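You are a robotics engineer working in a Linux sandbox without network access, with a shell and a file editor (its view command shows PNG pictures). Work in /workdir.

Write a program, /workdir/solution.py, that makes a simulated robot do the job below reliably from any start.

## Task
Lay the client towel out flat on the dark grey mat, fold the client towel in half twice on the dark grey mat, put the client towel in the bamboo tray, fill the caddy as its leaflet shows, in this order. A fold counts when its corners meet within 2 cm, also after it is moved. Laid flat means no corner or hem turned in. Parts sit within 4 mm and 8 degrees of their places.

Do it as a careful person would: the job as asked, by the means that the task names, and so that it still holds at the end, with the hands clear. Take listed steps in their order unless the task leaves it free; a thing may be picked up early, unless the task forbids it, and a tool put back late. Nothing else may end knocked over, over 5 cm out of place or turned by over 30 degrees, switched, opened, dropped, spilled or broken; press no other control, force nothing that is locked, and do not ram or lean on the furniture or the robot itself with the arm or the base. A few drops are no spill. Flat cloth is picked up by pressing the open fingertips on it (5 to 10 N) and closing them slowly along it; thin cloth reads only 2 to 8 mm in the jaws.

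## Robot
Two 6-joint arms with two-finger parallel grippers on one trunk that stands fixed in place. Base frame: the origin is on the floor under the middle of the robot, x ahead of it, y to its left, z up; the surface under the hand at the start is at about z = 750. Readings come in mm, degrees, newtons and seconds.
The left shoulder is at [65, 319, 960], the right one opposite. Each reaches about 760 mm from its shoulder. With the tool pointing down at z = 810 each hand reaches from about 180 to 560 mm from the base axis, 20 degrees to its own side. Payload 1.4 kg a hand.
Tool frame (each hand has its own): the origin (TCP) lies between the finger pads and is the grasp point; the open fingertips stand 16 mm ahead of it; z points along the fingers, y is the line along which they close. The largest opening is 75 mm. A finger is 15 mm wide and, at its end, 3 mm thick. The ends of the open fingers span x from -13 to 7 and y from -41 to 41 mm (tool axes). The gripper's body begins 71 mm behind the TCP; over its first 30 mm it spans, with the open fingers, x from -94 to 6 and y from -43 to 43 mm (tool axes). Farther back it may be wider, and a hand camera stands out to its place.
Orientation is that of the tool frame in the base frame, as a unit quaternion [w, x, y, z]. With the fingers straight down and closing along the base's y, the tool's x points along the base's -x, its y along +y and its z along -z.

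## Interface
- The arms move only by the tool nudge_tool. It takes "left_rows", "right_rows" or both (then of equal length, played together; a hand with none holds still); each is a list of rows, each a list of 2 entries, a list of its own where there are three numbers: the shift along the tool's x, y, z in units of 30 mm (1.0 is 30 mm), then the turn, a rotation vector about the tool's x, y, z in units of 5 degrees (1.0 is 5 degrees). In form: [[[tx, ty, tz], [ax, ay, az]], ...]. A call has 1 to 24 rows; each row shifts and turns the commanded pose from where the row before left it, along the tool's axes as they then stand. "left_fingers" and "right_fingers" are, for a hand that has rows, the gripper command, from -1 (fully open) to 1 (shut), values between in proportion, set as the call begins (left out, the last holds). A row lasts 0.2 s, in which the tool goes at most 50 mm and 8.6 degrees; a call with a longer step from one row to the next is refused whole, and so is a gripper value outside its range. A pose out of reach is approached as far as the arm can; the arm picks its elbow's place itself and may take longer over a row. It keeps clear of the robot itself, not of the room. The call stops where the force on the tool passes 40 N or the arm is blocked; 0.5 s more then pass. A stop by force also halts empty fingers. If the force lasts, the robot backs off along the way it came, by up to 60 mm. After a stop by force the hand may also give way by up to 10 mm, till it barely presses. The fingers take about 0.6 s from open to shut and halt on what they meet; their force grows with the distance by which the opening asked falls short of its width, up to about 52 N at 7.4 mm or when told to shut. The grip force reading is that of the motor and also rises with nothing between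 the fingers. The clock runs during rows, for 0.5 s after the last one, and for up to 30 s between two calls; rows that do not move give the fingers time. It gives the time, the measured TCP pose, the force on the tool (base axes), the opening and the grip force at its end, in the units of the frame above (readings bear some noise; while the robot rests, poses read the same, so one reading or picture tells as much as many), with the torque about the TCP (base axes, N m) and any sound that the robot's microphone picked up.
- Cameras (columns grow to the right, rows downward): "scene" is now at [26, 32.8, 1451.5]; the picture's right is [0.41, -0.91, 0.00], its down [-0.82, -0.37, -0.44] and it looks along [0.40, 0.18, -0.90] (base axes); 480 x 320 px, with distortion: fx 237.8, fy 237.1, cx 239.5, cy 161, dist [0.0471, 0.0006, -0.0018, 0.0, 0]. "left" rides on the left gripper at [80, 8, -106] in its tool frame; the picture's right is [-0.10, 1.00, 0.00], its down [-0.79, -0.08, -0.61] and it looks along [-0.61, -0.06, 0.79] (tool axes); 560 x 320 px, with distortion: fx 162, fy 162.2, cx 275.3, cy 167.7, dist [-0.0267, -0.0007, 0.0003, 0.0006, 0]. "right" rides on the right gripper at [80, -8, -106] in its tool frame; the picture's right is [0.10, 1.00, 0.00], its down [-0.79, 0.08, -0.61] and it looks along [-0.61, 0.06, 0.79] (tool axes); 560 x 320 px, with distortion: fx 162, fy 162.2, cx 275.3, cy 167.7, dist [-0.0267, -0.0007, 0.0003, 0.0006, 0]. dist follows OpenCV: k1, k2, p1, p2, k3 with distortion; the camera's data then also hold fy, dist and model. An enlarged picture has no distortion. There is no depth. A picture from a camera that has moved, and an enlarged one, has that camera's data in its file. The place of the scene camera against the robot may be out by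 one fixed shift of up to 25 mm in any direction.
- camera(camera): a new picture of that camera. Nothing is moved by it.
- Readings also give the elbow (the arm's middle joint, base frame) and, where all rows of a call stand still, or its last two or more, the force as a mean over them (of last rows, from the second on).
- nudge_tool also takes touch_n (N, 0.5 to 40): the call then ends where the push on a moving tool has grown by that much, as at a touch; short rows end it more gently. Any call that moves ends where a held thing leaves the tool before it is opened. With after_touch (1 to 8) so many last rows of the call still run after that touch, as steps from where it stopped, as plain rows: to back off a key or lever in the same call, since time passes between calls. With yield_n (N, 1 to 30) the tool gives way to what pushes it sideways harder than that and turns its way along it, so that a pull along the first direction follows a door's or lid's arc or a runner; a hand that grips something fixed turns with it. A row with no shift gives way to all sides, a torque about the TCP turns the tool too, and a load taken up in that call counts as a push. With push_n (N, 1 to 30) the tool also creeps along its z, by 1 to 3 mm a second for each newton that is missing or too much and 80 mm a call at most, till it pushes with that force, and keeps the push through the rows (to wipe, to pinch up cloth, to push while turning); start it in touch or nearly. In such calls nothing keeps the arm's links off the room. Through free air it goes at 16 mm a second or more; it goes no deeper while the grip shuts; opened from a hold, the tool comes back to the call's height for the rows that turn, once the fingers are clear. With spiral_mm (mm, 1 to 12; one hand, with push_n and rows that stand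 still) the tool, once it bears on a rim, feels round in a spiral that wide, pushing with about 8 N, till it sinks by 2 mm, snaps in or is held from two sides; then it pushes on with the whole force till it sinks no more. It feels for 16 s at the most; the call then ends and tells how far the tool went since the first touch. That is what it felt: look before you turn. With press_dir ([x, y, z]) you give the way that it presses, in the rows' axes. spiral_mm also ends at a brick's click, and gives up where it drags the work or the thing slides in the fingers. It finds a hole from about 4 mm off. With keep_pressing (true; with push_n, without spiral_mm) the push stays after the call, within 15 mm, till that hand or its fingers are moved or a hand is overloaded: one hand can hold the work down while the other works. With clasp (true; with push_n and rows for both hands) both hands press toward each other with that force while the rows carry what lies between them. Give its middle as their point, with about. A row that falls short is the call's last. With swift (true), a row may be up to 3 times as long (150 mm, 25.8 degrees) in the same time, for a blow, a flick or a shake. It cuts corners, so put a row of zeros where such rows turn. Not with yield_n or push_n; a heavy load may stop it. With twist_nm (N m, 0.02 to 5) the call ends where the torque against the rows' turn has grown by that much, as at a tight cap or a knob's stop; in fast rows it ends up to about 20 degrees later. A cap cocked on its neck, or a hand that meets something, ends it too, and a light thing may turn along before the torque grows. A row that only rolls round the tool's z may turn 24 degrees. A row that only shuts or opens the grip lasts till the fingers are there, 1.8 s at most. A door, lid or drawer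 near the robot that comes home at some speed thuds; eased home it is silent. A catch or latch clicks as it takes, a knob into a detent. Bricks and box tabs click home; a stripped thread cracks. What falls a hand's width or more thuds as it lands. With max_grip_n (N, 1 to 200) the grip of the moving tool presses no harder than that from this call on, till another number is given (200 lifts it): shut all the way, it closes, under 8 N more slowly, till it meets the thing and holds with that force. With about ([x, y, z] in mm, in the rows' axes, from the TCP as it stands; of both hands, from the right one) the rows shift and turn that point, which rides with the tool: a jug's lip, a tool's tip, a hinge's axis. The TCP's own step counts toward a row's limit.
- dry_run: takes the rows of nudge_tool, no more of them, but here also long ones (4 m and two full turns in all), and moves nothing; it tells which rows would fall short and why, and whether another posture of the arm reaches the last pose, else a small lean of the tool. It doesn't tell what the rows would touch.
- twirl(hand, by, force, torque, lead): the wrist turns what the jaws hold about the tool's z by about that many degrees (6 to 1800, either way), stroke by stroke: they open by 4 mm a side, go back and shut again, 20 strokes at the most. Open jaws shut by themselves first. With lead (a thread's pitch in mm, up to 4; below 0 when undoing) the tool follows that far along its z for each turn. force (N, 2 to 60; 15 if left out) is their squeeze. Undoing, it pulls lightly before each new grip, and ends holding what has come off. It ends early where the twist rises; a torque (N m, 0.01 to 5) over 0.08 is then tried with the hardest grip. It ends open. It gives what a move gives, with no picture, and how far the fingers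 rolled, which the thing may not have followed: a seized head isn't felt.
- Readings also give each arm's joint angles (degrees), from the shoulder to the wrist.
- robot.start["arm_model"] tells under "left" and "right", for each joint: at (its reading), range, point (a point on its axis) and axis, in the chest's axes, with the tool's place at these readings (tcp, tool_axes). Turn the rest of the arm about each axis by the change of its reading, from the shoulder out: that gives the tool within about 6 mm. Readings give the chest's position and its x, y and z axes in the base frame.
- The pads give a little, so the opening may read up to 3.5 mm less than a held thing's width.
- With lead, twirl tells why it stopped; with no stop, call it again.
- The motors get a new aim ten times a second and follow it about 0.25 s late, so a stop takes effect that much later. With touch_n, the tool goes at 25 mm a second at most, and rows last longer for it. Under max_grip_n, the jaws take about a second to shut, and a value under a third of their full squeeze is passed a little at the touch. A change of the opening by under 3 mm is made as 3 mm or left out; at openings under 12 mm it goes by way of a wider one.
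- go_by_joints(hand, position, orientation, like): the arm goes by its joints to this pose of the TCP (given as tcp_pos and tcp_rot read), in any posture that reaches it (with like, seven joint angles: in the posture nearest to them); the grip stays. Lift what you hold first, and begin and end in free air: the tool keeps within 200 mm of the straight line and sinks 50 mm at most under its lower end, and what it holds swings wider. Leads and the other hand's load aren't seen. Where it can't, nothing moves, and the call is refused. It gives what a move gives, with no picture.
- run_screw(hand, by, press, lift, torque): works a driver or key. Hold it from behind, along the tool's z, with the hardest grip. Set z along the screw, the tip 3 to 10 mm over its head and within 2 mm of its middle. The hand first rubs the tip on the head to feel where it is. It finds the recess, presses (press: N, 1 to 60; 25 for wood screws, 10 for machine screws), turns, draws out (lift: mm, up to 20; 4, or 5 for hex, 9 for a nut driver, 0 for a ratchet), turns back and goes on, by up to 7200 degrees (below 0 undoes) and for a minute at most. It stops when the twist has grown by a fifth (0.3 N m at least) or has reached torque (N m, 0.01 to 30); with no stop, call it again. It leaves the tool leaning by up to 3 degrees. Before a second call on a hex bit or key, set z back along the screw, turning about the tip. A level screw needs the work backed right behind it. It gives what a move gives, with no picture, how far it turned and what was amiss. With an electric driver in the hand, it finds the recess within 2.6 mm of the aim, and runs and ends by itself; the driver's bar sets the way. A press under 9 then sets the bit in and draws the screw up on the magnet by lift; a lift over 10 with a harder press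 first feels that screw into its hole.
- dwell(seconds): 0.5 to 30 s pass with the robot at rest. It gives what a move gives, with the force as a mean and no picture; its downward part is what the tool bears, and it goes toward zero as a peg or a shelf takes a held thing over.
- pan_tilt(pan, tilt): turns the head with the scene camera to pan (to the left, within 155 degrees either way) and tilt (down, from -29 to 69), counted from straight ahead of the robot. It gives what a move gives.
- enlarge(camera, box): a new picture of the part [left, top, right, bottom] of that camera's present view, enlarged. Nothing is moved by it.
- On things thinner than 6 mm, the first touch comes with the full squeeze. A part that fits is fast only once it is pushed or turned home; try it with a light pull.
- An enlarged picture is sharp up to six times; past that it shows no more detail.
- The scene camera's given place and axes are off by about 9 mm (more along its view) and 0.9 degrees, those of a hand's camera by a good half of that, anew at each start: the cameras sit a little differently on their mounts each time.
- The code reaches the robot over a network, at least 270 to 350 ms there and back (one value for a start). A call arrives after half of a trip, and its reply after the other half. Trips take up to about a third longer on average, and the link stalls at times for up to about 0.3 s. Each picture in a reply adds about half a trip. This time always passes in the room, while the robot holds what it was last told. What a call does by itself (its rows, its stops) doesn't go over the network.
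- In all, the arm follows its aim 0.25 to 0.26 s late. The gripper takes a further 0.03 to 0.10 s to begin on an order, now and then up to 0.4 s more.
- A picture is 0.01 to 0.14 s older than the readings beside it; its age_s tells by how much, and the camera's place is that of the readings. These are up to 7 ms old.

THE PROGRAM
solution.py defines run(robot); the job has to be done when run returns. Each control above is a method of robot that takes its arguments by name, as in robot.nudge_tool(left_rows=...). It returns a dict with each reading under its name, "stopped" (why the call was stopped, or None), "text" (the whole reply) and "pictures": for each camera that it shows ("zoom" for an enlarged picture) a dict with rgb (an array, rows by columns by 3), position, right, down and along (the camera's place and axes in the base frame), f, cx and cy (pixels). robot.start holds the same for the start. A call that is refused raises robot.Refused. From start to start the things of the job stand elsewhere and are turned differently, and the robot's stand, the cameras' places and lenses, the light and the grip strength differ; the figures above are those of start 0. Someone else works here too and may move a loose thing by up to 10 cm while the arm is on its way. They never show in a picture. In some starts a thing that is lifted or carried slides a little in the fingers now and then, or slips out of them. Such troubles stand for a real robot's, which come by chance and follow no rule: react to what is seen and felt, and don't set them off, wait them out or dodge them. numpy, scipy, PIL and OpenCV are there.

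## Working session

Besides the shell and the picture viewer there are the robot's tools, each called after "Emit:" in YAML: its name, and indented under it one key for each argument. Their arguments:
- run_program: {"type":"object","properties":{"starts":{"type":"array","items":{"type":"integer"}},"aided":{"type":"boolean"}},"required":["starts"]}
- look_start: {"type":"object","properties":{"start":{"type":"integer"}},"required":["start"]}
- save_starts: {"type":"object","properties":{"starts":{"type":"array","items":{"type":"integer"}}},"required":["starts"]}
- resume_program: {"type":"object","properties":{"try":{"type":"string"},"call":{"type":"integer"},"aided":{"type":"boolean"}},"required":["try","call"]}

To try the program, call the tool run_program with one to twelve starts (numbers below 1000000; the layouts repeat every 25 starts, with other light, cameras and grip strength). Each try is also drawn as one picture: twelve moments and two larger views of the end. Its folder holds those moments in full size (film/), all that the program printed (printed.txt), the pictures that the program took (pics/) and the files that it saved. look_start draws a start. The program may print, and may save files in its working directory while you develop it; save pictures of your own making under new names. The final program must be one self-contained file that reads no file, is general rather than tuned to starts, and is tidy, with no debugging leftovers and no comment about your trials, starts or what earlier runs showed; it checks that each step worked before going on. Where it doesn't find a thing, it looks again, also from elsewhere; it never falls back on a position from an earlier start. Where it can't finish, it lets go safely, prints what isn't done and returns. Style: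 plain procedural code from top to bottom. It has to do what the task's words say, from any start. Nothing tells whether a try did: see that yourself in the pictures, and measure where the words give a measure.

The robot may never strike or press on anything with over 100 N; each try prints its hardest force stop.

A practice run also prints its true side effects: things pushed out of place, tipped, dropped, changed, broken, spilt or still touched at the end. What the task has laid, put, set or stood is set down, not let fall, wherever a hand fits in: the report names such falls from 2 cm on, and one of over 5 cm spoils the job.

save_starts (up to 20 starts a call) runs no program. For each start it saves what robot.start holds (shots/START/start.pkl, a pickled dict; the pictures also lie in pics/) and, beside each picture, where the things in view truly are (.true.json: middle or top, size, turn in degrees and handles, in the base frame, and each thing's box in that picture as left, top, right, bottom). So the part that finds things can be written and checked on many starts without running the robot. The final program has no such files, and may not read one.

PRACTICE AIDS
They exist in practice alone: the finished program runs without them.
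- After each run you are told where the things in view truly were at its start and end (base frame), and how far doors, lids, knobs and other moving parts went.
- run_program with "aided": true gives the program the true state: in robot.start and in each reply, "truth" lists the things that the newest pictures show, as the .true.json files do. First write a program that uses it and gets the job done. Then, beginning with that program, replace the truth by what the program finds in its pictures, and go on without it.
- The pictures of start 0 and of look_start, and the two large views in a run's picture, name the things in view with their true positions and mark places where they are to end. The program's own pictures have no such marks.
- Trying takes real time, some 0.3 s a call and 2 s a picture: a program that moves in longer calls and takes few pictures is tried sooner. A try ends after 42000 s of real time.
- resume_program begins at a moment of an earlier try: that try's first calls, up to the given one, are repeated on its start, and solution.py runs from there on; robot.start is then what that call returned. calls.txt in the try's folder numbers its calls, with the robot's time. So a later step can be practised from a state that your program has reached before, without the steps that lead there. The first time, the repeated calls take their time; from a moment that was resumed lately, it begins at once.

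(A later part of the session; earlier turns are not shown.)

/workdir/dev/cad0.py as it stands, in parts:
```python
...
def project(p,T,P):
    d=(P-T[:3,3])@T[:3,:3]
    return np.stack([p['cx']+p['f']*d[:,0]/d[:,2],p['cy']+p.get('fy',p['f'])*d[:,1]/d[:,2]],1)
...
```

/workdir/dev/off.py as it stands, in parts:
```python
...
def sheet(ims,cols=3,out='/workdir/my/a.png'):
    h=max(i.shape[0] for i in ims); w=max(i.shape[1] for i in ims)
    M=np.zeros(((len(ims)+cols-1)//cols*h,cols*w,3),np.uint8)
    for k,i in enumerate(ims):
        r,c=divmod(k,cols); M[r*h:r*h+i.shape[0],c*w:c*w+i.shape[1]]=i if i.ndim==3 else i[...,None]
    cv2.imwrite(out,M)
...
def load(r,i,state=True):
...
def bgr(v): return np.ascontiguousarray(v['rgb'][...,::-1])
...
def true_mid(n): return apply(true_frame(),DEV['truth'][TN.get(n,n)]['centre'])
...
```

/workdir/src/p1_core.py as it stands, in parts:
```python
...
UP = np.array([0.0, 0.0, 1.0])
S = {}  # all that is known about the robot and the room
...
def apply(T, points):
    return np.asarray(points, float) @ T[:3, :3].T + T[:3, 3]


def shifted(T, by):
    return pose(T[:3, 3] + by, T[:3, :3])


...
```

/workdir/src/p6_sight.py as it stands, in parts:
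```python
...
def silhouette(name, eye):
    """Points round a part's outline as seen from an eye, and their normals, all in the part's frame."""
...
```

```bash
cd /workdir && cat src/p3_motion.py src/p4_grip.py; cat dev/full.py dev/final.py dev/off.py
```

```text
# ---------------------------------------------------------------- moving the arms

def act(control, **arguments):
    try:
        reply = getattr(S["robot"], control)(**arguments)
    except S["robot"].Refused as refusal:
        raise Failed("a call was refused: %s" % refusal)
    if "left_tcp_pos" in reply:
        S["reply"] = reply
    record(control, arguments, reply)  # dev
    return reply


def outward(hand, position):
    """The heading from an arm's foot to a position."""
    return heading(np.asarray(position)[:2] - [60, 300 * SIDE[hand]])


def leaning_pose(point, yaw, lean=(0, 0), ahead=0.0):
    """The tool turned to yaw, its fingertips swung towards the vector lean; point lies ahead of the TCP."""
    R = turn([lean[1], -lean[0], 0]) @ tool_pose(UP, yaw)[:3, :3]
    return pose(point - ahead * R[:, 2], R)


def yaw_and_lean(hand, T):
    """The reverse of leaning_pose, with the yaw counted as the wrist has to turn."""
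    lean = unit(T[:2, 2]) * np.degrees(np.arccos(np.clip(-T[2, 2], -1, 1)))
    out = outward(hand, T[:3, 3])
    return np.r_[out + wrap(heading(-turn([-lean[1], lean[0], 0]) @ T[:3, 0]) - out), lean]


def blend(hand, A, B, share):
    angles = (1 - share) * yaw_and_lean(hand, A) + share * yaw_and_lean(hand, B)
    return leaning_pose((1 - share) * A[:3, 3] + share * B[:3, 3], angles[0], angles[1:])


def in_reach(hand, T, margin=3.0):
    return solve_arm(hand, to_reading(hand, T))[1] > margin


def lean_until(hand, T, good):
    """T, leaning outward about the fingertips as far as it takes to become good."""
    yaw, *lean = yaw_and_lean(hand, T)
    tip = apply(T, [0, 0, 16])
    out = outward(hand, tip)
    for extra in range(85):
        T = leaning_pose(tip, np.clip(yaw, out - 125 + extra, out + 125 - extra), lean + extra * direction(out), 16)
        if good(T):
            return T
    raise Failed("the %s arm cannot reach that far" % hand)


def eased(hand, T):
    error = expected_error(hand, T)[0]
    return lean_until(hand, T, lambda P: solve_arm(hand, offset(P, -error))[1] > 3)


def plan_rows(ways, step, soft):
    """The commanded poses, row by row, that take the hands through their commanded poses together."""
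    aims = {hand: [S["aim"][hand]] for hand in ways}
    for stations in zip(*ways.values()):
        legs = {hand: (aims[hand][-1], T) for hand, T in zip(ways, stations)}
        count = int(max(max(length(B[:3, 3] - A[:3, 3]) / step, length(yaw_and_lean(hand, B) - yaw_and_lean(hand, A)) / 5.5)
                        for hand, (A, B) in legs.items())) + 1
        for hand, (A, B) in legs.items():
            aims[hand] += [lean_until(hand, blend(hand, A, B, (k + 1) / count), lambda T: solve_arm(hand, T)[1] > -0.5)
                           for k in range(count)]
    while soft and max(length(poses[-1][:3, 3] - poses[-2][:3, 3]) for poses in aims.values()) > 0.8:
        for hand, poses in aims.items():
            poses.insert(-1, blend(hand, poses[-2], poses[-1], 0.5))
    return aims


def move(paths, step=30, hold=0, width=None, soft=False, **options):
    """Take one or both hands through poses in the world, if soft with a slow end. Returns whether they met a touch."""
    paths = {hand: path if isinstance(path, list) else [path] for hand, path in paths.items()}
    if min(apply(T, GRIPPER_BODY)[:, 2].min() for path in paths.values() for T in path) < TABLE_Z + 3:
        raise Failed("the gripper's body would meet the table")
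    ways = {hand: [offset(to_reading(hand, T), S["trim"][hand]) for T in path] for hand, path in paths.items()}
    aims = {hand: poses + poses[-1:] * hold for hand, poses in plan_rows(ways, step, soft).items()}
    for _ in range(12):
        arguments, played = dict(options), min(25, *map(len, aims.values())) - 1
        if played == 0:
            return False
        for hand, poses in aims.items():
            steps = [np.linalg.inv(A) @ B for A, B in zip(poses, poses[1:played + 1])]
            arguments[hand + "_rows"] = [[(D[:3, 3] / 30).tolist(), (turn_vector(D[:3, :3]) / 5).tolist()] for D in steps]
            if width is not None:
                arguments[hand + "_fingers"] = float(1 - width / 37.5)
        reply = act("nudge_tool", **arguments)
        for hand, poses in aims.items():
            S["aim"][hand], S["goal"][hand] = poses[played], paths[hand][-1]
        if reply["stopped"] or "push_n" in options or "out of reach" in reply["text"]:
            reached = max([follow_stop(hand, poses[:played + 1], bool(reply["stopped"]) or "push_n" in options) for hand, poses in aims.items()])
            played = min(played, reached + 1) if "out of reach" in reply["text"] else played
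            for hand in aims:
                if reply[hand + "_joint angles"][3] < 8:  # the elbow has passed its straight position
                    set_joints(hand)
        if reply["stopped"]:
            if "as much as was asked" not in reply["stopped"] and "spiral_mm" not in options:
                raise Failed("a move was stopped: " + reply["stopped"])
            return True
        aims = plan_rows({hand: poses[played + 1:] for hand, poses in aims.items()}, step + 5, False)
    raise Failed("an arm cannot follow its way")


def follow_stop(hand, aims, by_touch):
    """Work out where the commanded pose has ended up when a call did not simply play its rows. Gives the row it got to."""
    here = read_pose(hand)
    row, near = min(((k + round(share), blend(hand, aims[k], aims[k + 1], share)) for k in reversed(range(len(aims) - 1))
                     for share in (1, .75, .5, .25, 0)), key=lambda option: length(difference(option[1], here)))
    S["aim"][hand] = shifted(near, by_touch * UP * (here[2, 3] - near[2, 3]))
    S["goal"][hand] = to_world(hand, offset(S["aim"][hand], -S["trim"][hand]))
    S["adrift"][hand] = True
    return row


def set_joints(hand):
    """Put the arm, elbow up, exactly where it is meant to be commanded to."""
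    x, y, z, w = Rotation.from_matrix(S["aim"][hand][:3, :3]).as_quat()
    act("go_by_joints", hand=hand, position=S["aim"][hand][:3, 3].tolist(), orientation=[w, x, y, z],
        like=np.insert(solve_arm(hand, S["aim"][hand])[0], 2, 0).tolist())
    S["adrift"][hand] = False


def shift(hands, by, **options):
    return move({hand: shifted(S["goal"][hand], by) for hand in hands}, **options)


def settle(hands, tolerance=1.5, tries=3):
    """Trim the commands until the soft joints have really brought the hands to their goals."""
    for _ in range(tries):
        misses = {hand: difference(hand_pose(hand), S["goal"][hand]) for hand in hands}
        off = [hand for hand in hands if length(misses[hand][:3]) > tolerance or length(misses[hand][3:]) > 1.5 * tolerance]
        if not off:
            return
        for hand in off:
            S["trim"][hand] = np.clip(S["trim"][hand] + 0.9 * misses[hand], -TRIM_LIMIT, TRIM_LIMIT)
        shift(off, 0, hold=1)


def steady(hand):
    """Give a far stretched arm time to stop swinging."""
    for _ in range(3 if S["reply"][hand + "_joint angles"][3] < 72 else 0):
        before = read_pose(hand)
        act("dwell", seconds=0.5)
        if length(difference(before, read_pose(hand))[:3]) < 0.4:
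            return
        note("      swinging", difference(before, read_pose(hand))[:3], S["reply"][hand + "_joint angles"])  # dev


def come_down(hand, T, point, tolerance):
    """Bring a point of the tool exactly to its place. The same run-in is repeated, so that friction acts the same each time."""
    for gain in (1, 0.7, 0.5, 0):
        if S["goal"][hand][2, 3] < T[2, 3] + 8:
            move({hand: shifted(T, 12 * UP)}, step=7)
        move({hand: [shifted(T, z * UP) for z in (8, 4, 0)]}, step=14, soft=True)
        steady(hand)
        miss = apply(T, point) - apply(hand_pose(hand), point)
        note("   come", -miss, true_miss())  # dev
        if length(miss * [1, 1, 0.5]) < tolerance:
            return
        if length(miss) > 14:
            raise Failed("something is in the %s hand's way" % hand)
        S["trim"][hand] = np.clip(S["trim"][hand] + gain * difference(hand_pose(hand), T), -TRIM_LIMIT, TRIM_LIMIT)


def travel(hand, T, width=None, z=TRAVEL_Z):
    """Bring a hand to a pose over everything that stands on the table: up, across and down."""
    start = S["goal"][hand]
    S["trim"][hand] = np.zeros(6)
    if start[2, 3] < z - 1:
        move({hand: raised(hand, start, z)})
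    if S["adrift"][hand]:
        set_joints(hand)
    start, above = S["goal"][hand], raised(hand, T, z)
    foot, path = np.array([60, 300 * SIDE[hand]]), []
    for share in np.linspace(0, 1, 2 + int(abs(outward(hand, above[:3, 3]) - outward(hand, start[:3, 3])) / 25))[1:]:
        angle, radius = ((1 - share) * a + share * b for a, b in ([outward(hand, P[:3, 3]) for P in (start, above)],
                                                                  [length(P[:2, 3] - foot) for P in (start, above)]))
        path.append(blend(hand, start, above, share))
        path[-1][:2, 3] = foot + radius * direction(angle)
    move({hand: [eased(hand, P) for P in path + [T]]}, step=42, width=width, soft=True)


def raised(hand, T, z):
    return eased(hand, shifted(T, UP * max(0, z - T[2, 3])))


def drawn_back(T, z):
    """T drawn back along the fingers to a height, so that the hand's camera has T's place in view."""
    rise = max(0, z - T[2, 3])
    back = -T[:2, 2] * rise / max(-T[2, 2], 0.3)
    return shifted(T, at_height(unit(back) * min(length(back), 70), rise))


def park(hands=("right", "left")):
    """Take the hands out of the scene camera's view of the table."""
    for hand in hands:
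        try:
            if length(difference(S["goal"][hand], PARKED[hand])) > 5:
                travel(hand, PARKED[hand])
        except Failed:
            if read_pose(hand)[2, 3] < TRAVEL_Z - 20:
                raise
            S["aim"][hand], S["goal"][hand] = to_reading(hand, PARKED[hand]), PARKED[hand]
            set_joints(hand)


TRIM_LIMIT = np.array([15, 15, 15, 3, 3, 3])
PARKED = {"left": tool_pose([60, 620, 980], 90), "right": tool_pose([290, -330, 980], 0)}


# ---------------------------------------------------------------- looking

def look(camera):
    if camera != "scene":
        steady(camera)
    view = prepare(camera, act("camera", camera=camera)["pictures"][camera])
    keep(view)  # dev
    return view


def zoom(view, points, least=0):
    """An enlarged picture of the part of a view that holds the points."""
    size = np.array(view["rgb"].shape[1::-1])
    pixels = np.clip(project(view, np.reshape(points, (-1, 3))), 0, size)
    half = size / 2 * np.clip(max((np.ptp(pixels, axis=0) / size).max(), least / size[0]), 1 / 6, 1)
    middle = np.clip((pixels.min(0) + pixels.max(0)) / 2, half, size - half)
    reply = act("enlarge", camera=view["camera"], box=[int(v) for v in np.r_[middle - half, middle + half]])
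    close = prepare(view["camera"], reply["pictures"]["zoom"])
    keep(close)  # dev
    return close


def box_around(name, margin):
    points, _, z = RIMS[name]
    return apply(flat_pose(S[name], z), at_height(SQUARE * (points[:, :2].max(0) + margin), 0))


SQUARE = np.array([[-1.0, -1], [1, -1], [1, 1], [-1, 1]])


def survey_table():
    """Find the mat, the tray and the caddy with the scene camera, and correct that camera by them."""
    park()
    for pan, tilt in ((32, 56), (24, 52), (40, 58), (30, 62)):
        act("pan_tilt", pan=pan, tilt=tilt)
        view, scores = look("scene"), []
        for name, yaws, cell, band in (("mat", range(-10, 11), 3, 8), ("tray", range(-90, 90, 3), 3, 6),
                                       ("caddy", range(-180, 180, 4), 2.5, 5)):
            S[name], score = search_flat(view, name, yaws, cell, band)
            scores.append(score)
        note("survey", S["mat"], S["tray"], S["caddy"], np.array(scores) * 100)  # dev
        if min(scores) > 0.2 and fit_scene_camera([zoom(view, box_around(name, 25)) for name in ("mat", "tray", "caddy")]):
            map_regions(prepare("scene", view))
            return
    raise Failed("the mat, the tray and the caddy were not all found")


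def find_again(view, name):
    """Follow the tray or the caddy to where it now stands, with the scene camera."""
    place, score = search_flat(view, name, S[name][2] + np.arange(-60, 61, 4), 2.5, 5)
    note("again", name, S[name], place, score)  # dev
    if score < 0.15:
        raise Failed("the %s is not in sight" % name)
    S[name] = place
    close = zoom(view, box_around(name, 25))
    S[name] = place + fit_edges([close], lambda change: (close["pose"], {name: place + change}),
                                np.diag([5.0, 5, 3]) ** 2, (9, 6, 4, 3))[0]


def calibrate_hand(hand, stations):
    """Take pictures from several poses over the mat to learn the camera's seat and the arm's errors."""
    views, changes = [], []
    for x, y, z, yaw, pitch in stations:
        travel(hand, tool_pose([x, y, z], yaw, pitch), width=75)
        views.append(look(hand))
        changes.append(fit_camera_mount(zoom(views[-1], hand_pose(hand)[:3, 3], least=170), opening(hand)))
    changes = np.array([change for change in changes if change is not None])
    if len(changes) == 0:
        raise Failed("the %s hand's fingertips do not show" % hand)
    agreeing = max((changes[length(changes - change) < 3] for change in changes), key=len)
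    S["mount"][hand] = offset(S["given_mount"][hand], np.median(agreeing, 0))
    views.sort(key=lambda view: -fit_hand(view)[0])
    if sum(locate_hand(view) for view in views) < 150:
        raise Failed("the %s hand could not be located" % hand)

# ---------------------------------------------------------------- room for the gripper

def gripper_points(width):
    """Points all over the fingers, the gripper's body, its camera and the wrist, in the tool's frame."""
    levels, backs, thicknesses = np.array(FINGER, float)[::-1].T
    points = [[x, sign * (width / 2 + y), z] for z in range(16, -72, -8) for sign in (1, -1)
              for x in np.linspace(7, np.interp(z, levels, backs), 3 + (16 - z) // 12) for y in (0, np.interp(z, levels, thicknesses))]
    points += [[x, y, z] for x in range(-94, 7, 20) for y in range(-45, 46, 18) for z in (-71, -100, -130)]
    points += [[x, y, z] for x, z in ((50, -120), (77, -108), (90, -101), (103, -116)) for y in (-19, 0, 19)]
    points += [[*(80 * direction(angle) - [44, 0]), z] for angle in range(0, 360, 20) for z in (-155, -225)]
    return np.array(points)


def obstacles(but=()):
    """All that a hand must not touch, apart from the table: boxes (pose, half sizes), cylinders (pose, radius and half height)."""
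    solids = [("stand", pose([S["stand"], 0, 800]), [168, 420, 93]),
              ("board", flat_pose(S["board"], BOARD_Z - 8), [BOARD_SIZE[0] / 2, BOARD_SIZE[1] / 2, 8]),
              ("caddy", flat_pose(S["caddy"], CADDY_Z - 16), [CADDY_SIZE[0] / 2, CADDY_SIZE[1] / 2, 16]),
              ("tray", flat_pose(S["tray"], TABLE_Z), [TRAY_SIZE[0] / 2, TRAY_SIZE[1] / 2, 25])]
    for name, T in S["parts"].items():
        heights, radii = PROFILES[PARTS[name][0]]
        for low, high, radius in ((0, heights[4], radii[:4].max()), (heights[4], heights[-1], radii[4:].max())):
            solids.append((name, T @ pose(UP * (low + high) / 2), [radius, (high - low) / 2]))
    if S["heap"] is not None:
        middle, size, angle = cv2.minAreaRect(S["heap"].astype(np.float32))
        solids.append(("towel", flat_pose([*middle, angle], TABLE_Z), [size[0] / 2 - 10, size[1] / 2 - 10, 60]))
    return [(T, half) for name, T, half in solids if name not in but]


def clearance(points, solids):
    """The least distance of the points from the solids, negative inside."""
    least = np.inf
    for T, half in solids:
        local = (points - T[:3, 3]) @ T[:3, :3]
        gap = abs(local if len(half) == 3 else np.stack([length(local[..., :2]), local[..., 2]], -1)) - half
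        least = np.minimum(least, (length(np.maximum(gap, 0)) + np.minimum(gap.max(-1), 0)).min(-1))
    return least

_run = run
def run(robot):
    DEV['stop'] = 2700; DEV['limit'] = 16
    try:
        _run(robot)
    except Exception:
        note(traceback.format_exc()[-700:])
import glob, re
text = "".join(open(f).read() for f in sorted(glob.glob("/workdir/src/p*.py")))
text = "".join(l for l in text.splitlines(True) if not l.rstrip().endswith("# dev"))
text = text.replace('def see_towel(tag="", ', "def see_towel(")
text = re.sub(r'see_towel\("[^"]*"( % times)?(, )?', "see_towel(", text)
text = re.sub(r"\n+(# -{20,})", r"\n\n\n\1", text)
text = re.sub(r"\n{4,}", "\n\n\n", text).rstrip() + "\n"
assert not re.search(r"DEV|note\(|checkpoint|pickle|\bsave\(|\bgaps\(", text)
compile(text, "solution.py", "exec")
open("/workdir/solution.py", "w").write(text)
print(len(text.splitlines()), "lines; longest", max(map(len, text.splitlines())))
import pickle,glob,sys,os,time
for f in sorted(glob.glob('/workdir/src/p*.py')): exec(compile(open(f).read(),f,'exec'))
np.set_printoptions(precision=1, suppress=True, linewidth=200)
VERB=[True]
def note(*a):
    if VERB[0]: print(*a)
def init_off(start):
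    S.clear(); S.update(reply=start,sightings={h:[] for h in SIDE},error_fit={},white={},scene_fix=np.eye(4))
    S['given_mount']={h:np.linalg.inv(read_pose(h))@given_pose(start['pictures'][h]) for h in SIDE}; S['mount']=dict(S['given_mount'])
def show(view,names=('mat','caddy','tray'),pts=None,txt=''):
    m=np.ascontiguousarray(view['rgb'][...,::-1])
    for n in names:
        P,N,z=RIMS[n]
        for u in project(view,apply(flat_pose(S[n],z),P)):
            if abs(u).max()<2000 and 0<=u[0]<m.shape[1]-1 and 0<=u[1]<m.shape[0]-1: m[int(u[1]+.5),int(u[0]+.5)]=(0,0,255)
        for u in find_edges(view,view['pose'],n,S[n],8)[1]: m[int(u[1]+.5),int(u[0]+.5)]=(0,255,0)
    if pts is not None:
        for u in pts: cv2.circle(m,(int(u[0]),int(u[1])),3,(255,0,255))
    cv2.putText(m,txt,(3,12),0,.45,(0,0,255))
    return m
def sheet(ims,cols=3,out='/workdir/my/a.png'):
    h=max(i.shape[0] for i in ims); w=max(i.shape[1] for i in ims)
    M=np.zeros(((len(ims)+cols-1)//cols*h,cols*w,3),np.uint8)
    for k,i in enumerate(ims):
        r,c=divmod(k,cols); M[r*h:r*h+i.shape[0],c*w:c*w+i.shape[1]]=i if i.ndim==3 else i[...,None]
    cv2.imwrite(out,M)
def classes(view):
    m=np.zeros(view['rgb'].shape,np.uint8)
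    for n,c in dict(mat=(120,60,60),table=(200,200,200),caddy=(255,0,255),tray=(0,160,255),towel=(160,200,0)).items(): m[has_colour(view['image'],n)]=c
    return m
if os.path.exists('/workdir/my/a.png'): os.remove('/workdir/my/a.png')
DEV=dict(truth={},calls=0)
np.set_printoptions(legacy='1.25')
def record(*a): pass
def keep(*a): pass
def save(*a): pass
def tw(*a): pass
def rdir(r):
    a,b=r.split('_'); return '/workdir/runs/%03d_start%s'%(int(a),b)
def load(r,i,state=True):
    d=pickle.load(open(rdir(r)+'/v/%d.pkl'%int(i),'rb'))
    if state:
        S.clear(); S.update(d['S'],error_fit={})
        for h in SIDE:
            if S['sightings'][h]:
                seen=S['sightings'][h]
                K=np.block([[wa@error_covariance(a,b)@wb.T for b,wb,_ in seen] for a,wa,_ in seen])
                S['error_fit'][h]=np.linalg.inv(K+np.eye(len(K))),np.concatenate([v for _,_,v in seen])
    S['reply']=d['S']['reply']; DEV['truth']=d['truth']
    return prepare(d['view']['camera'],d['view'])
def ids(r): return sorted(int(os.path.basename(f)[:-4]) for f in glob.glob(rdir(r)+'/v/*.pkl'))
def bgr(v): return np.ascontiguousarray(v['rgb'][...,::-1])
def true_frame(): return flat_pose(S['mat'], 0) @ np.linalg.inv(flat_pose(DEV['truth']['dark grey mat']['top'][:2] + [0], 0))
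def true_corners(): return apply(true_frame(), DEV['truth']['client towel']['own_corners'])
TN={'base coat':'base coat bottle','cherry polish':'cherry polish bottle','top coat':'top coat bottle','nail prep':'nail prep bottle','brush':'nail dusting brush','hand cream':'hand cream tube','oil':'small oil bottle'}
def true_mid(n): return apply(true_frame(),DEV['truth'][TN.get(n,n)]['centre'])
def draw(m,v,n,T,c=(0,255,0),k=1):
    for u in project(v,apply(T,silhouette(n,apply(np.linalg.inv(T),v['pose'][:3,3]))[0][::2]))*k+(k-1)/2:
        if 0<=u[0]<m.shape[1]-1 and 0<=u[1]<m.shape[0]-1: m[int(u[1]+.5),int(u[0]+.5)]=c
def tp(*a): pass
def save_part(*a): pass
def true_miss(): return ''
```

```bash
cd /workdir && cat dev/k3.py | head -50; ls kset2 2>/dev/null | head -5; ls runs/080_start117 | head -20; grep -n "top coat" runs/080_start117/printed.txt | cut -c1-200 | head -20; cat dev/g1.py | head -80; ls dev
```

```text
exec(open('/workdir/dev/off.py').read())
import re
VERB[0]=False
def kset2(runs):
    out=[]
    for d in sorted(sum((glob.glob('/workdir/runs/%03d_*'%r) for r in runs),[])):
        name='%d_%s'%(int(os.path.basename(d)[:3]),d.split('start')[1]); L=open(d+'/log.txt').read().split('\n')
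        for l,g in zip(L,L[1:]):
            m=re.search(r'CORNERS (\w+) (\d+)',l)
            if not m: continue
            v=load(name,int(m.group(2))); a=[np.array(x.split(),float) for x in re.findall(r'\[([^\]]*)\]',g)]; e=[np.array(x.split(),float) for x in re.findall(r'\[([^\]]*)\]',l)]
            C=np.c_[[a[0],a[0]+a[1],a[0]+a[3]+a[2],a[0]+a[3]],a[4]+750]
            out.append(dict(name=name+(' k3 ' if m.group(1)=='right' else ' k2 ')+m.group(2),views=[v],c=e[0]+(e[1]+e[2])/2,C=C))
    return out
if __name__=='__main__':
  K=pickle.load(open('/workdir/my/K.pkl','rb'))[1:]+kset2([78])
  def maps(view, corner, z, SG, wr, cap):
    across, along = np.arange(-20, 75, 0.5), np.arange(-20, 90, 0.5)
    ground = corner + np.stack(np.meshgrid(across, along, indexing="ij"), -1) @ direction(0 - np.array([0, 90])).T
    red, green, _ = np.moveaxis(np.log(sample(view["image"], project(view, at_height(ground, z))) + 0.03), -1, 0)
    slopes = np.nan_to_num(np.stack(np.gradient(np.dstack([wr * (red - green), green]), axis=(0, 1)), -1))
    slopes = gaussian_filter(slopes, (0.6, 0.6, 0, 0)) - gaussian_filter(slopes, (SG, SG, 0, 0))
    shares = np.zeros((2, *red.shape))
    for share, side in zip(shares, (0, 90)):
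        for angle in side + np.arange(-28, 29, 4):
            ray = np.zeros((97, 97))
            ray[tuple(np.round(48 + np.arange(2, 46) * direction(angle)[:, None]).astype(int))] = 1
            edge = np.sqrt(np.clip((length(slopes @ direction(angle + 90)) - length(slopes @ direction(angle))), 0, cap))
            np.maximum(share, cv2.filter2D(edge, -1, ray / ray.sum(), borderType=cv2.BORDER_CONSTANT), out=share)
    return ground, shares.min(0)**2*1000
  for k in K:
    v=k['views'][0]; z=TABLE_Z+(27 if 'k3' in k['name'] else 23); t=on_plane(v,project(v,k['C'][3:]),z)[0,:2]+([0,-11] if '76_26' in k['name'] else 0)
    o=[]
    for SG,wr,cap in ((2.5,2,.05),(1.5,2,.03),(1.2,2,.025),(1.5,1,.02)):
        g,s=maps(v,k['c'],z,SG,wr,cap)
        o.append('%4.1f/%4.1f'%(s[length(g-t)<7].max(),s[(g-t)@[1,-1]>22].max()))
    if 'k4' in k['name'] or '78_' in k['name'] or float(o[0][:4])<30: print(k['name'],*o,sep='  ')
calls.txt
cp_clear.pkl
cp_flat.pkl
cp_fold1.pkl
cp_fold2.pkl
cp_home.pkl
cp_tray.pkl
film
film.png
log.txt
pics
printed.txt
s_086_state.png
s_1004_tray.png
s_1009_k.png
s_1025_k.png
s_103_tail.png
s_1062_sight.png
s_1073_held.png
s_1074_caddy.png
2:Looking again, because the top coat is not where it was
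3:Looking again, because the top coat is not where it was

def gaps(tag):
    if not DEV['truth']: return
    act('camera', camera='scene'); C = true_corners()
    if 'order' in DEV:
        C = C[DEV['order']]  # layers 1..4
        note('GAPS', tag, C[0, :2].round(), (C[1] - C[0])[:2].round(), (C[2] - C[3])[:2].round(), (C[3] - C[0])[:2].round(), 'z', C[:, 2] - 750, 'max', max(length((a - b)[:2]) for a in C for b in C).round())
def hv(tag, *hands):
    for h in hands: save(tag + h, zoom(look(h), fingertips(h), least=260))
def set_order():
    if not DEV['truth']: return
    C = true_corners()[:, :2]
    nr, fr, fl, nl = np.argmax(C @ direction(np.array([-135, -45, 45, 135])), 0); DEV['order'] = [int(i) for i in (fl, nl, nr, fr)]
def start_number():
    import re
    m = re.search(r'start(\d+)', os.getcwd()); return int(m.group(1)) if m else 0
batch1.py
build.sh
c1.py
c1b.py
c2.py
c3.py
cad0.py
cal1.py
cal2.py
cal3.py
cal4.py
cal5.py
cal6.py
cal7.py
d1.py
e1.py
e10.py
e11.py
e12.py
e2.py
e3.py
e4.py
e5.py
e6.py
e7.py
e8.py
e9.py
ed.py
f1.py
final.py
full.py
g1.py
g2.py
geo.py
gl.sh
grid.py
hooks.py
k1.py
k2.py
k3.py
kset.py
lay.py
lg.sh
lib0.py
m.sh
mont.py
montage.py
off.py
p.sh
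p5_hang.txt
p5_old.txt
p5_old2.txt
p5_old3.txt
p5_old4.txt
p5_old5.txt
params.txt
plan_all.py
r.py
r1.py
r_.py
seg.sh
sh.sh
sq.py
sum.py
sv.py
t1.py
t10.py
t11.py
t2.py
t3.py
t4.py
t5.py
t6.py
t7.py
t8.py
t9.py
x1.py
x2.py
x3.py
x4.py
x5.py
x6.py
x7.py
x8.py
x9.py
```

View /workdir/start0/pics/000_scene.png

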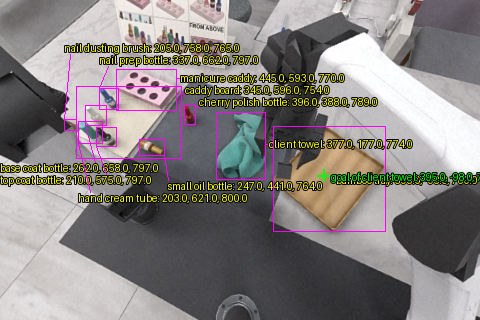

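```bash
cd /workdir && ls my | head -50; cat dev/hooks.py | head -120; grep -n "top coat" runs/080_start117/log.txt | cut -c1-200 | head -20
```

```text
K.pkl
a.png
b.png
cal.pkl
cal4.pkl
final_v1.py
m0.png
m1.png
m2.png
o1.txt
o2.txt

# ================================================================ dev hooks
import pickle, time, os, traceback
np.set_printoptions(precision=1, suppress=True, linewidth=200, legacy='1.25')
DEV = dict(calls=0, truth={}, t0=time.time())
def note(*a):
    a = [round(float(x), 2) if isinstance(x, (float, np.floating)) else x for x in a]
    with open('log.txt', 'a') as f: print('%d|%.0fs' % (DEV['calls'], S['reply']['time']), *a, file=f)
    if a and isinstance(a[0], str) and a[0] == 'TROUBLE':
        DEV['troubles'] = DEV.get('troubles', 0) + 1
        if DEV['troubles'] > DEV.get('limit', 5): raise RuntimeError('too many troubles')
def record(control, arguments, reply):
    DEV['calls'] += 1
    if S['reply']['time'] > DEV.get('stop', 1e9): raise RuntimeError('time is up')
    for t in reply.get('truth') or []: DEV['truth'][t['name']] = t
    extra = [l for l in reply['text'].split('\n') if l and not l.startswith(('time', 'left', 'right', 'chest', 'head', 'stopped', 'stops so', 'scene', 'zoom', 'picture'))]
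    if control not in ('camera', 'enlarge') and extra: note('TEXT', control, str(extra)[:300])
    if 'out of reach' in reply['text']: note('SHORT', [l[:250] for l in reply['text'].split('\n') if 'out of reach' in l])
    if reply.get('stopped') and 'as much as was asked' not in reply['stopped']: note('STOP', reply['stopped'][:200])
def keep(view):
    os.makedirs('v', exist_ok=True)
    view['id'] = DEV['calls']
    pickle.dump(dict(view={k: v for k, v in view.items() if k not in ('image', 'bare')}, truth=DEV['truth'], S=small_state()), open('v/%d.pkl' % DEV['calls'], 'wb'))
def small_state():
    s = {k: v for k, v in S.items() if k not in ('robot', 'error_fit')}
    s['reply'] = {k: v for k, v in S['reply'].items() if k != 'pictures'}
    return s
def checkpoint(name):
    act('dwell', seconds=0.5)
    pickle.dump((small_state(), S['error_fit'], DEV), open('cp_%s.pkl' % name, 'wb')); note('CHECKPOINT', name, 'wall', int(time.time() - DEV['t0']))
def restore(robot, name):
    import glob
    best = None
    for f in glob.glob('/workdir/runs/*/cp_%s.pkl' % name):
        s, fit, d = pickle.load(open(f, 'rb'))
        e = sum(np.abs(np.subtract(s['reply'][k], robot.start[k])).sum() for k in ('left_tcp_pos', 'right_tcp_pos', 'time'))
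        if best is None or e < best[0]: best = e, s, fit, d, f
    S.update(best[1], robot=robot, error_fit=best[2], reply=robot.start); DEV.update(best[3], t0=time.time()); note('restored', best[4], best[0])
    if 'stand' not in S: S["stand"] = np.mean([expected_error(hand, tool_pose([280, 200 * side, 800], 0))[0][0] for hand, side in SIDE.items()])
def true_frame():
    return flat_pose(S['mat'], 0) @ np.linalg.inv(flat_pose(DEV['truth']['dark grey mat']['top'][:2] + [0], 0))
def true_corners():
    return apply(true_frame(), DEV['truth']['client towel']['own_corners'])
def tw(tag):
    if 'client towel' in DEV['truth']:
        C = true_corners()
        note('TOWEL', tag, C.round().astype(int).tolist(), 'open', DEV['truth']['client towel']['lies_open'], 'top', DEV['truth']['client towel']['top_z'], 'sides', length((C - np.roll(C, -1, 0))[:, :2]).round())
def save(tag, view, pts=None):
    m = np.ascontiguousarray(view['rgb'][..., ::-1])
    if pts is not None:
        for k, u in enumerate(project(view, at_height(np.reshape(pts, (-1, np.shape(pts)[-1])), 753) if np.shape(pts)[-1] == 2 else np.reshape(pts, (-1, 3)))):
            cv2.circle(m, (int(u[0]), int(u[1])), 2, (0, 0, 255))
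    cv2.imwrite('s_%03d_%s.png' % (DEV['calls'], tag), m)
TN = {'base coat': 'base coat bottle', 'cherry polish': 'cherry polish bottle', 'top coat': 'top coat bottle', 'nail prep': 'nail prep bottle', 'brush': 'nail dusting brush', 'hand cream': 'hand cream tube', 'oil': 'small oil bottle'}
def tp(tag, name, T, score=0):
    m = apply(T, UP * height_of(name) / 2); t = DEV['truth'].get(TN[name])
    note(tag, name, score, m, 'tilt %.1f yaw %.0f' % (np.degrees(np.arccos(min(1, T[2, 2]))), heading(T[:3, 2])), *(['| err', m - apply(true_frame(), t['centre']), t['tilt']] if t else []))
def save_part(tag, view, name, T):
    save(tag, view, apply(T, silhouette(name, apply(np.linalg.inv(T), view["pose"][:3, 3]))[0][::8]))
def result(name):
    t = DEV['truth']
    if t:
        act('camera', camera='left'); c = t['manicure caddy']
        note('RESULT', name, np.array(t[TN[name]]['centre']) - apply(flat_pose(c['centre'][:2] + [S['caddy'][2]], 0), at_height(HOLES[PARTS[name][3]], 0)) - UP * height_of(name) / 2, t[TN[name]]['tilt'], c['centre'])
def true_miss():
    t = DEV['truth']; name = DEV.get('part')
    if not t or not name or S.get('held') is None: return ''
    return '| true %s %s' % (np.array(t[TN[name]]['centre']) - apply(flat_pose(t['manicure caddy']['centre'][:2] + [S['caddy'][2]], HOLE_Z), at_height(HOLES[PARTS[name][3]], 0)) - (hand_pose('left') @ S['held'])[:3, 2] * height_of(name) / 2, t[TN[name]]['tilt'])
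def restore_view(robot, run, i):
    d = pickle.load(open('/workdir/runs/%s/v/%d.pkl' % (run, i), 'rb'))
    S.update(dict(placed=set(), held=None, parts={}, heap=None)); S.update(d['S'], robot=robot, error_fit={}); DEV.update(calls=i, truth=d['truth'])
    for h in SIDE:
        if S['sightings'][h]:
            last = S['sightings'][h]; K = np.block([[wa @ error_covariance(a, b) @ wb.T for b, wb, _ in last] for a, wa, _ in last])
            S['error_fit'][h] = np.linalg.inv(K + np.eye(len(K))), np.concatenate([v for _, _, v in last])
36:48|77s    in hole scene top coat 0.02
49:54|77s    rough top coat [(0.53, array([546., 629.]))]
50:54|77s found top coat 0.53 [584.6 626.8 764.4] tilt 90.1 yaw -3 | err [-1.1  0.3  0.4] 90
323:1047|2319s    in hole scene top coat 0.02
336:1053|2319s    rough top coat [(0.53, array([546., 629.]))]
337:1053|2319s found top coat 0.53 [584.6 626.8 764.4] tilt 90.2 yaw -3 | err [-1.1  0.3  0.4] 90
409:1176|2560s sighted top coat 0.28 [585.9 629.6 764.1] tilt 90.6 yaw -3 | err [0.2 3.1 0.1] 90
410:1176|2560s TROUBLE the top coat is not where it was
414:1182|2570s    in hole scene top coat 0.02
427:1188|2570s    rough top coat [(0.53, array([546., 629.]))]
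428:1188|2570s found top coat 0.53 [584.6 626.8 764.4] tilt 90.1 yaw -3 | err [-1.1  0.3  0.4] 90
430:1193|2591s sighted top coat 0.28 [590.1 623.8 764.5] tilt 90.1 yaw 174 | err [ 4.4 -2.6  0.5] 90
431:1193|2591s TROUBLE the top coat is not where it was
435:1199|2600s    in hole scene top coat 0.02
448:1205|2600s    rough top coat [(0.53, array([546., 629.]))]
449:1205|2600s found top coat 0.53 [584.6 626.8 764.4] tilt 90.1 yaw -3 | err [-1.1  0.3  0.4] 90
```

```bash
cd /workdir && cat > dev/y1.py <<'E'
exec(open('/workdir/dev/off.py').read())
ims=[]
for r,i in (('80_117',1175),('80_117',1176),('80_117',1186),('80_117',1187),('80_117',1188),('80_117',1193)):
    v=load(r,i); m=bgr(v); 
    if i in (1176,1193):
        T=S['parts']['top coat']; T=shifted(T,true_mid('top coat')-apply(T,UP*39))
        P,N=silhouette('top coat',apply(np.linalg.inv(T),v['pose'][:3,3])); print(len(P), v['pose'][:3,3])
        for u in project(v,apply(T,P)): m[int(u[1]),int(u[0])]=(0,255,0)
    ims.append(m)
sheet(ims,3)
E
python3 dev/y1.py
```

```text
182 [361.4 640.  933.1]
182 [361.7 639.5 935.3]
```

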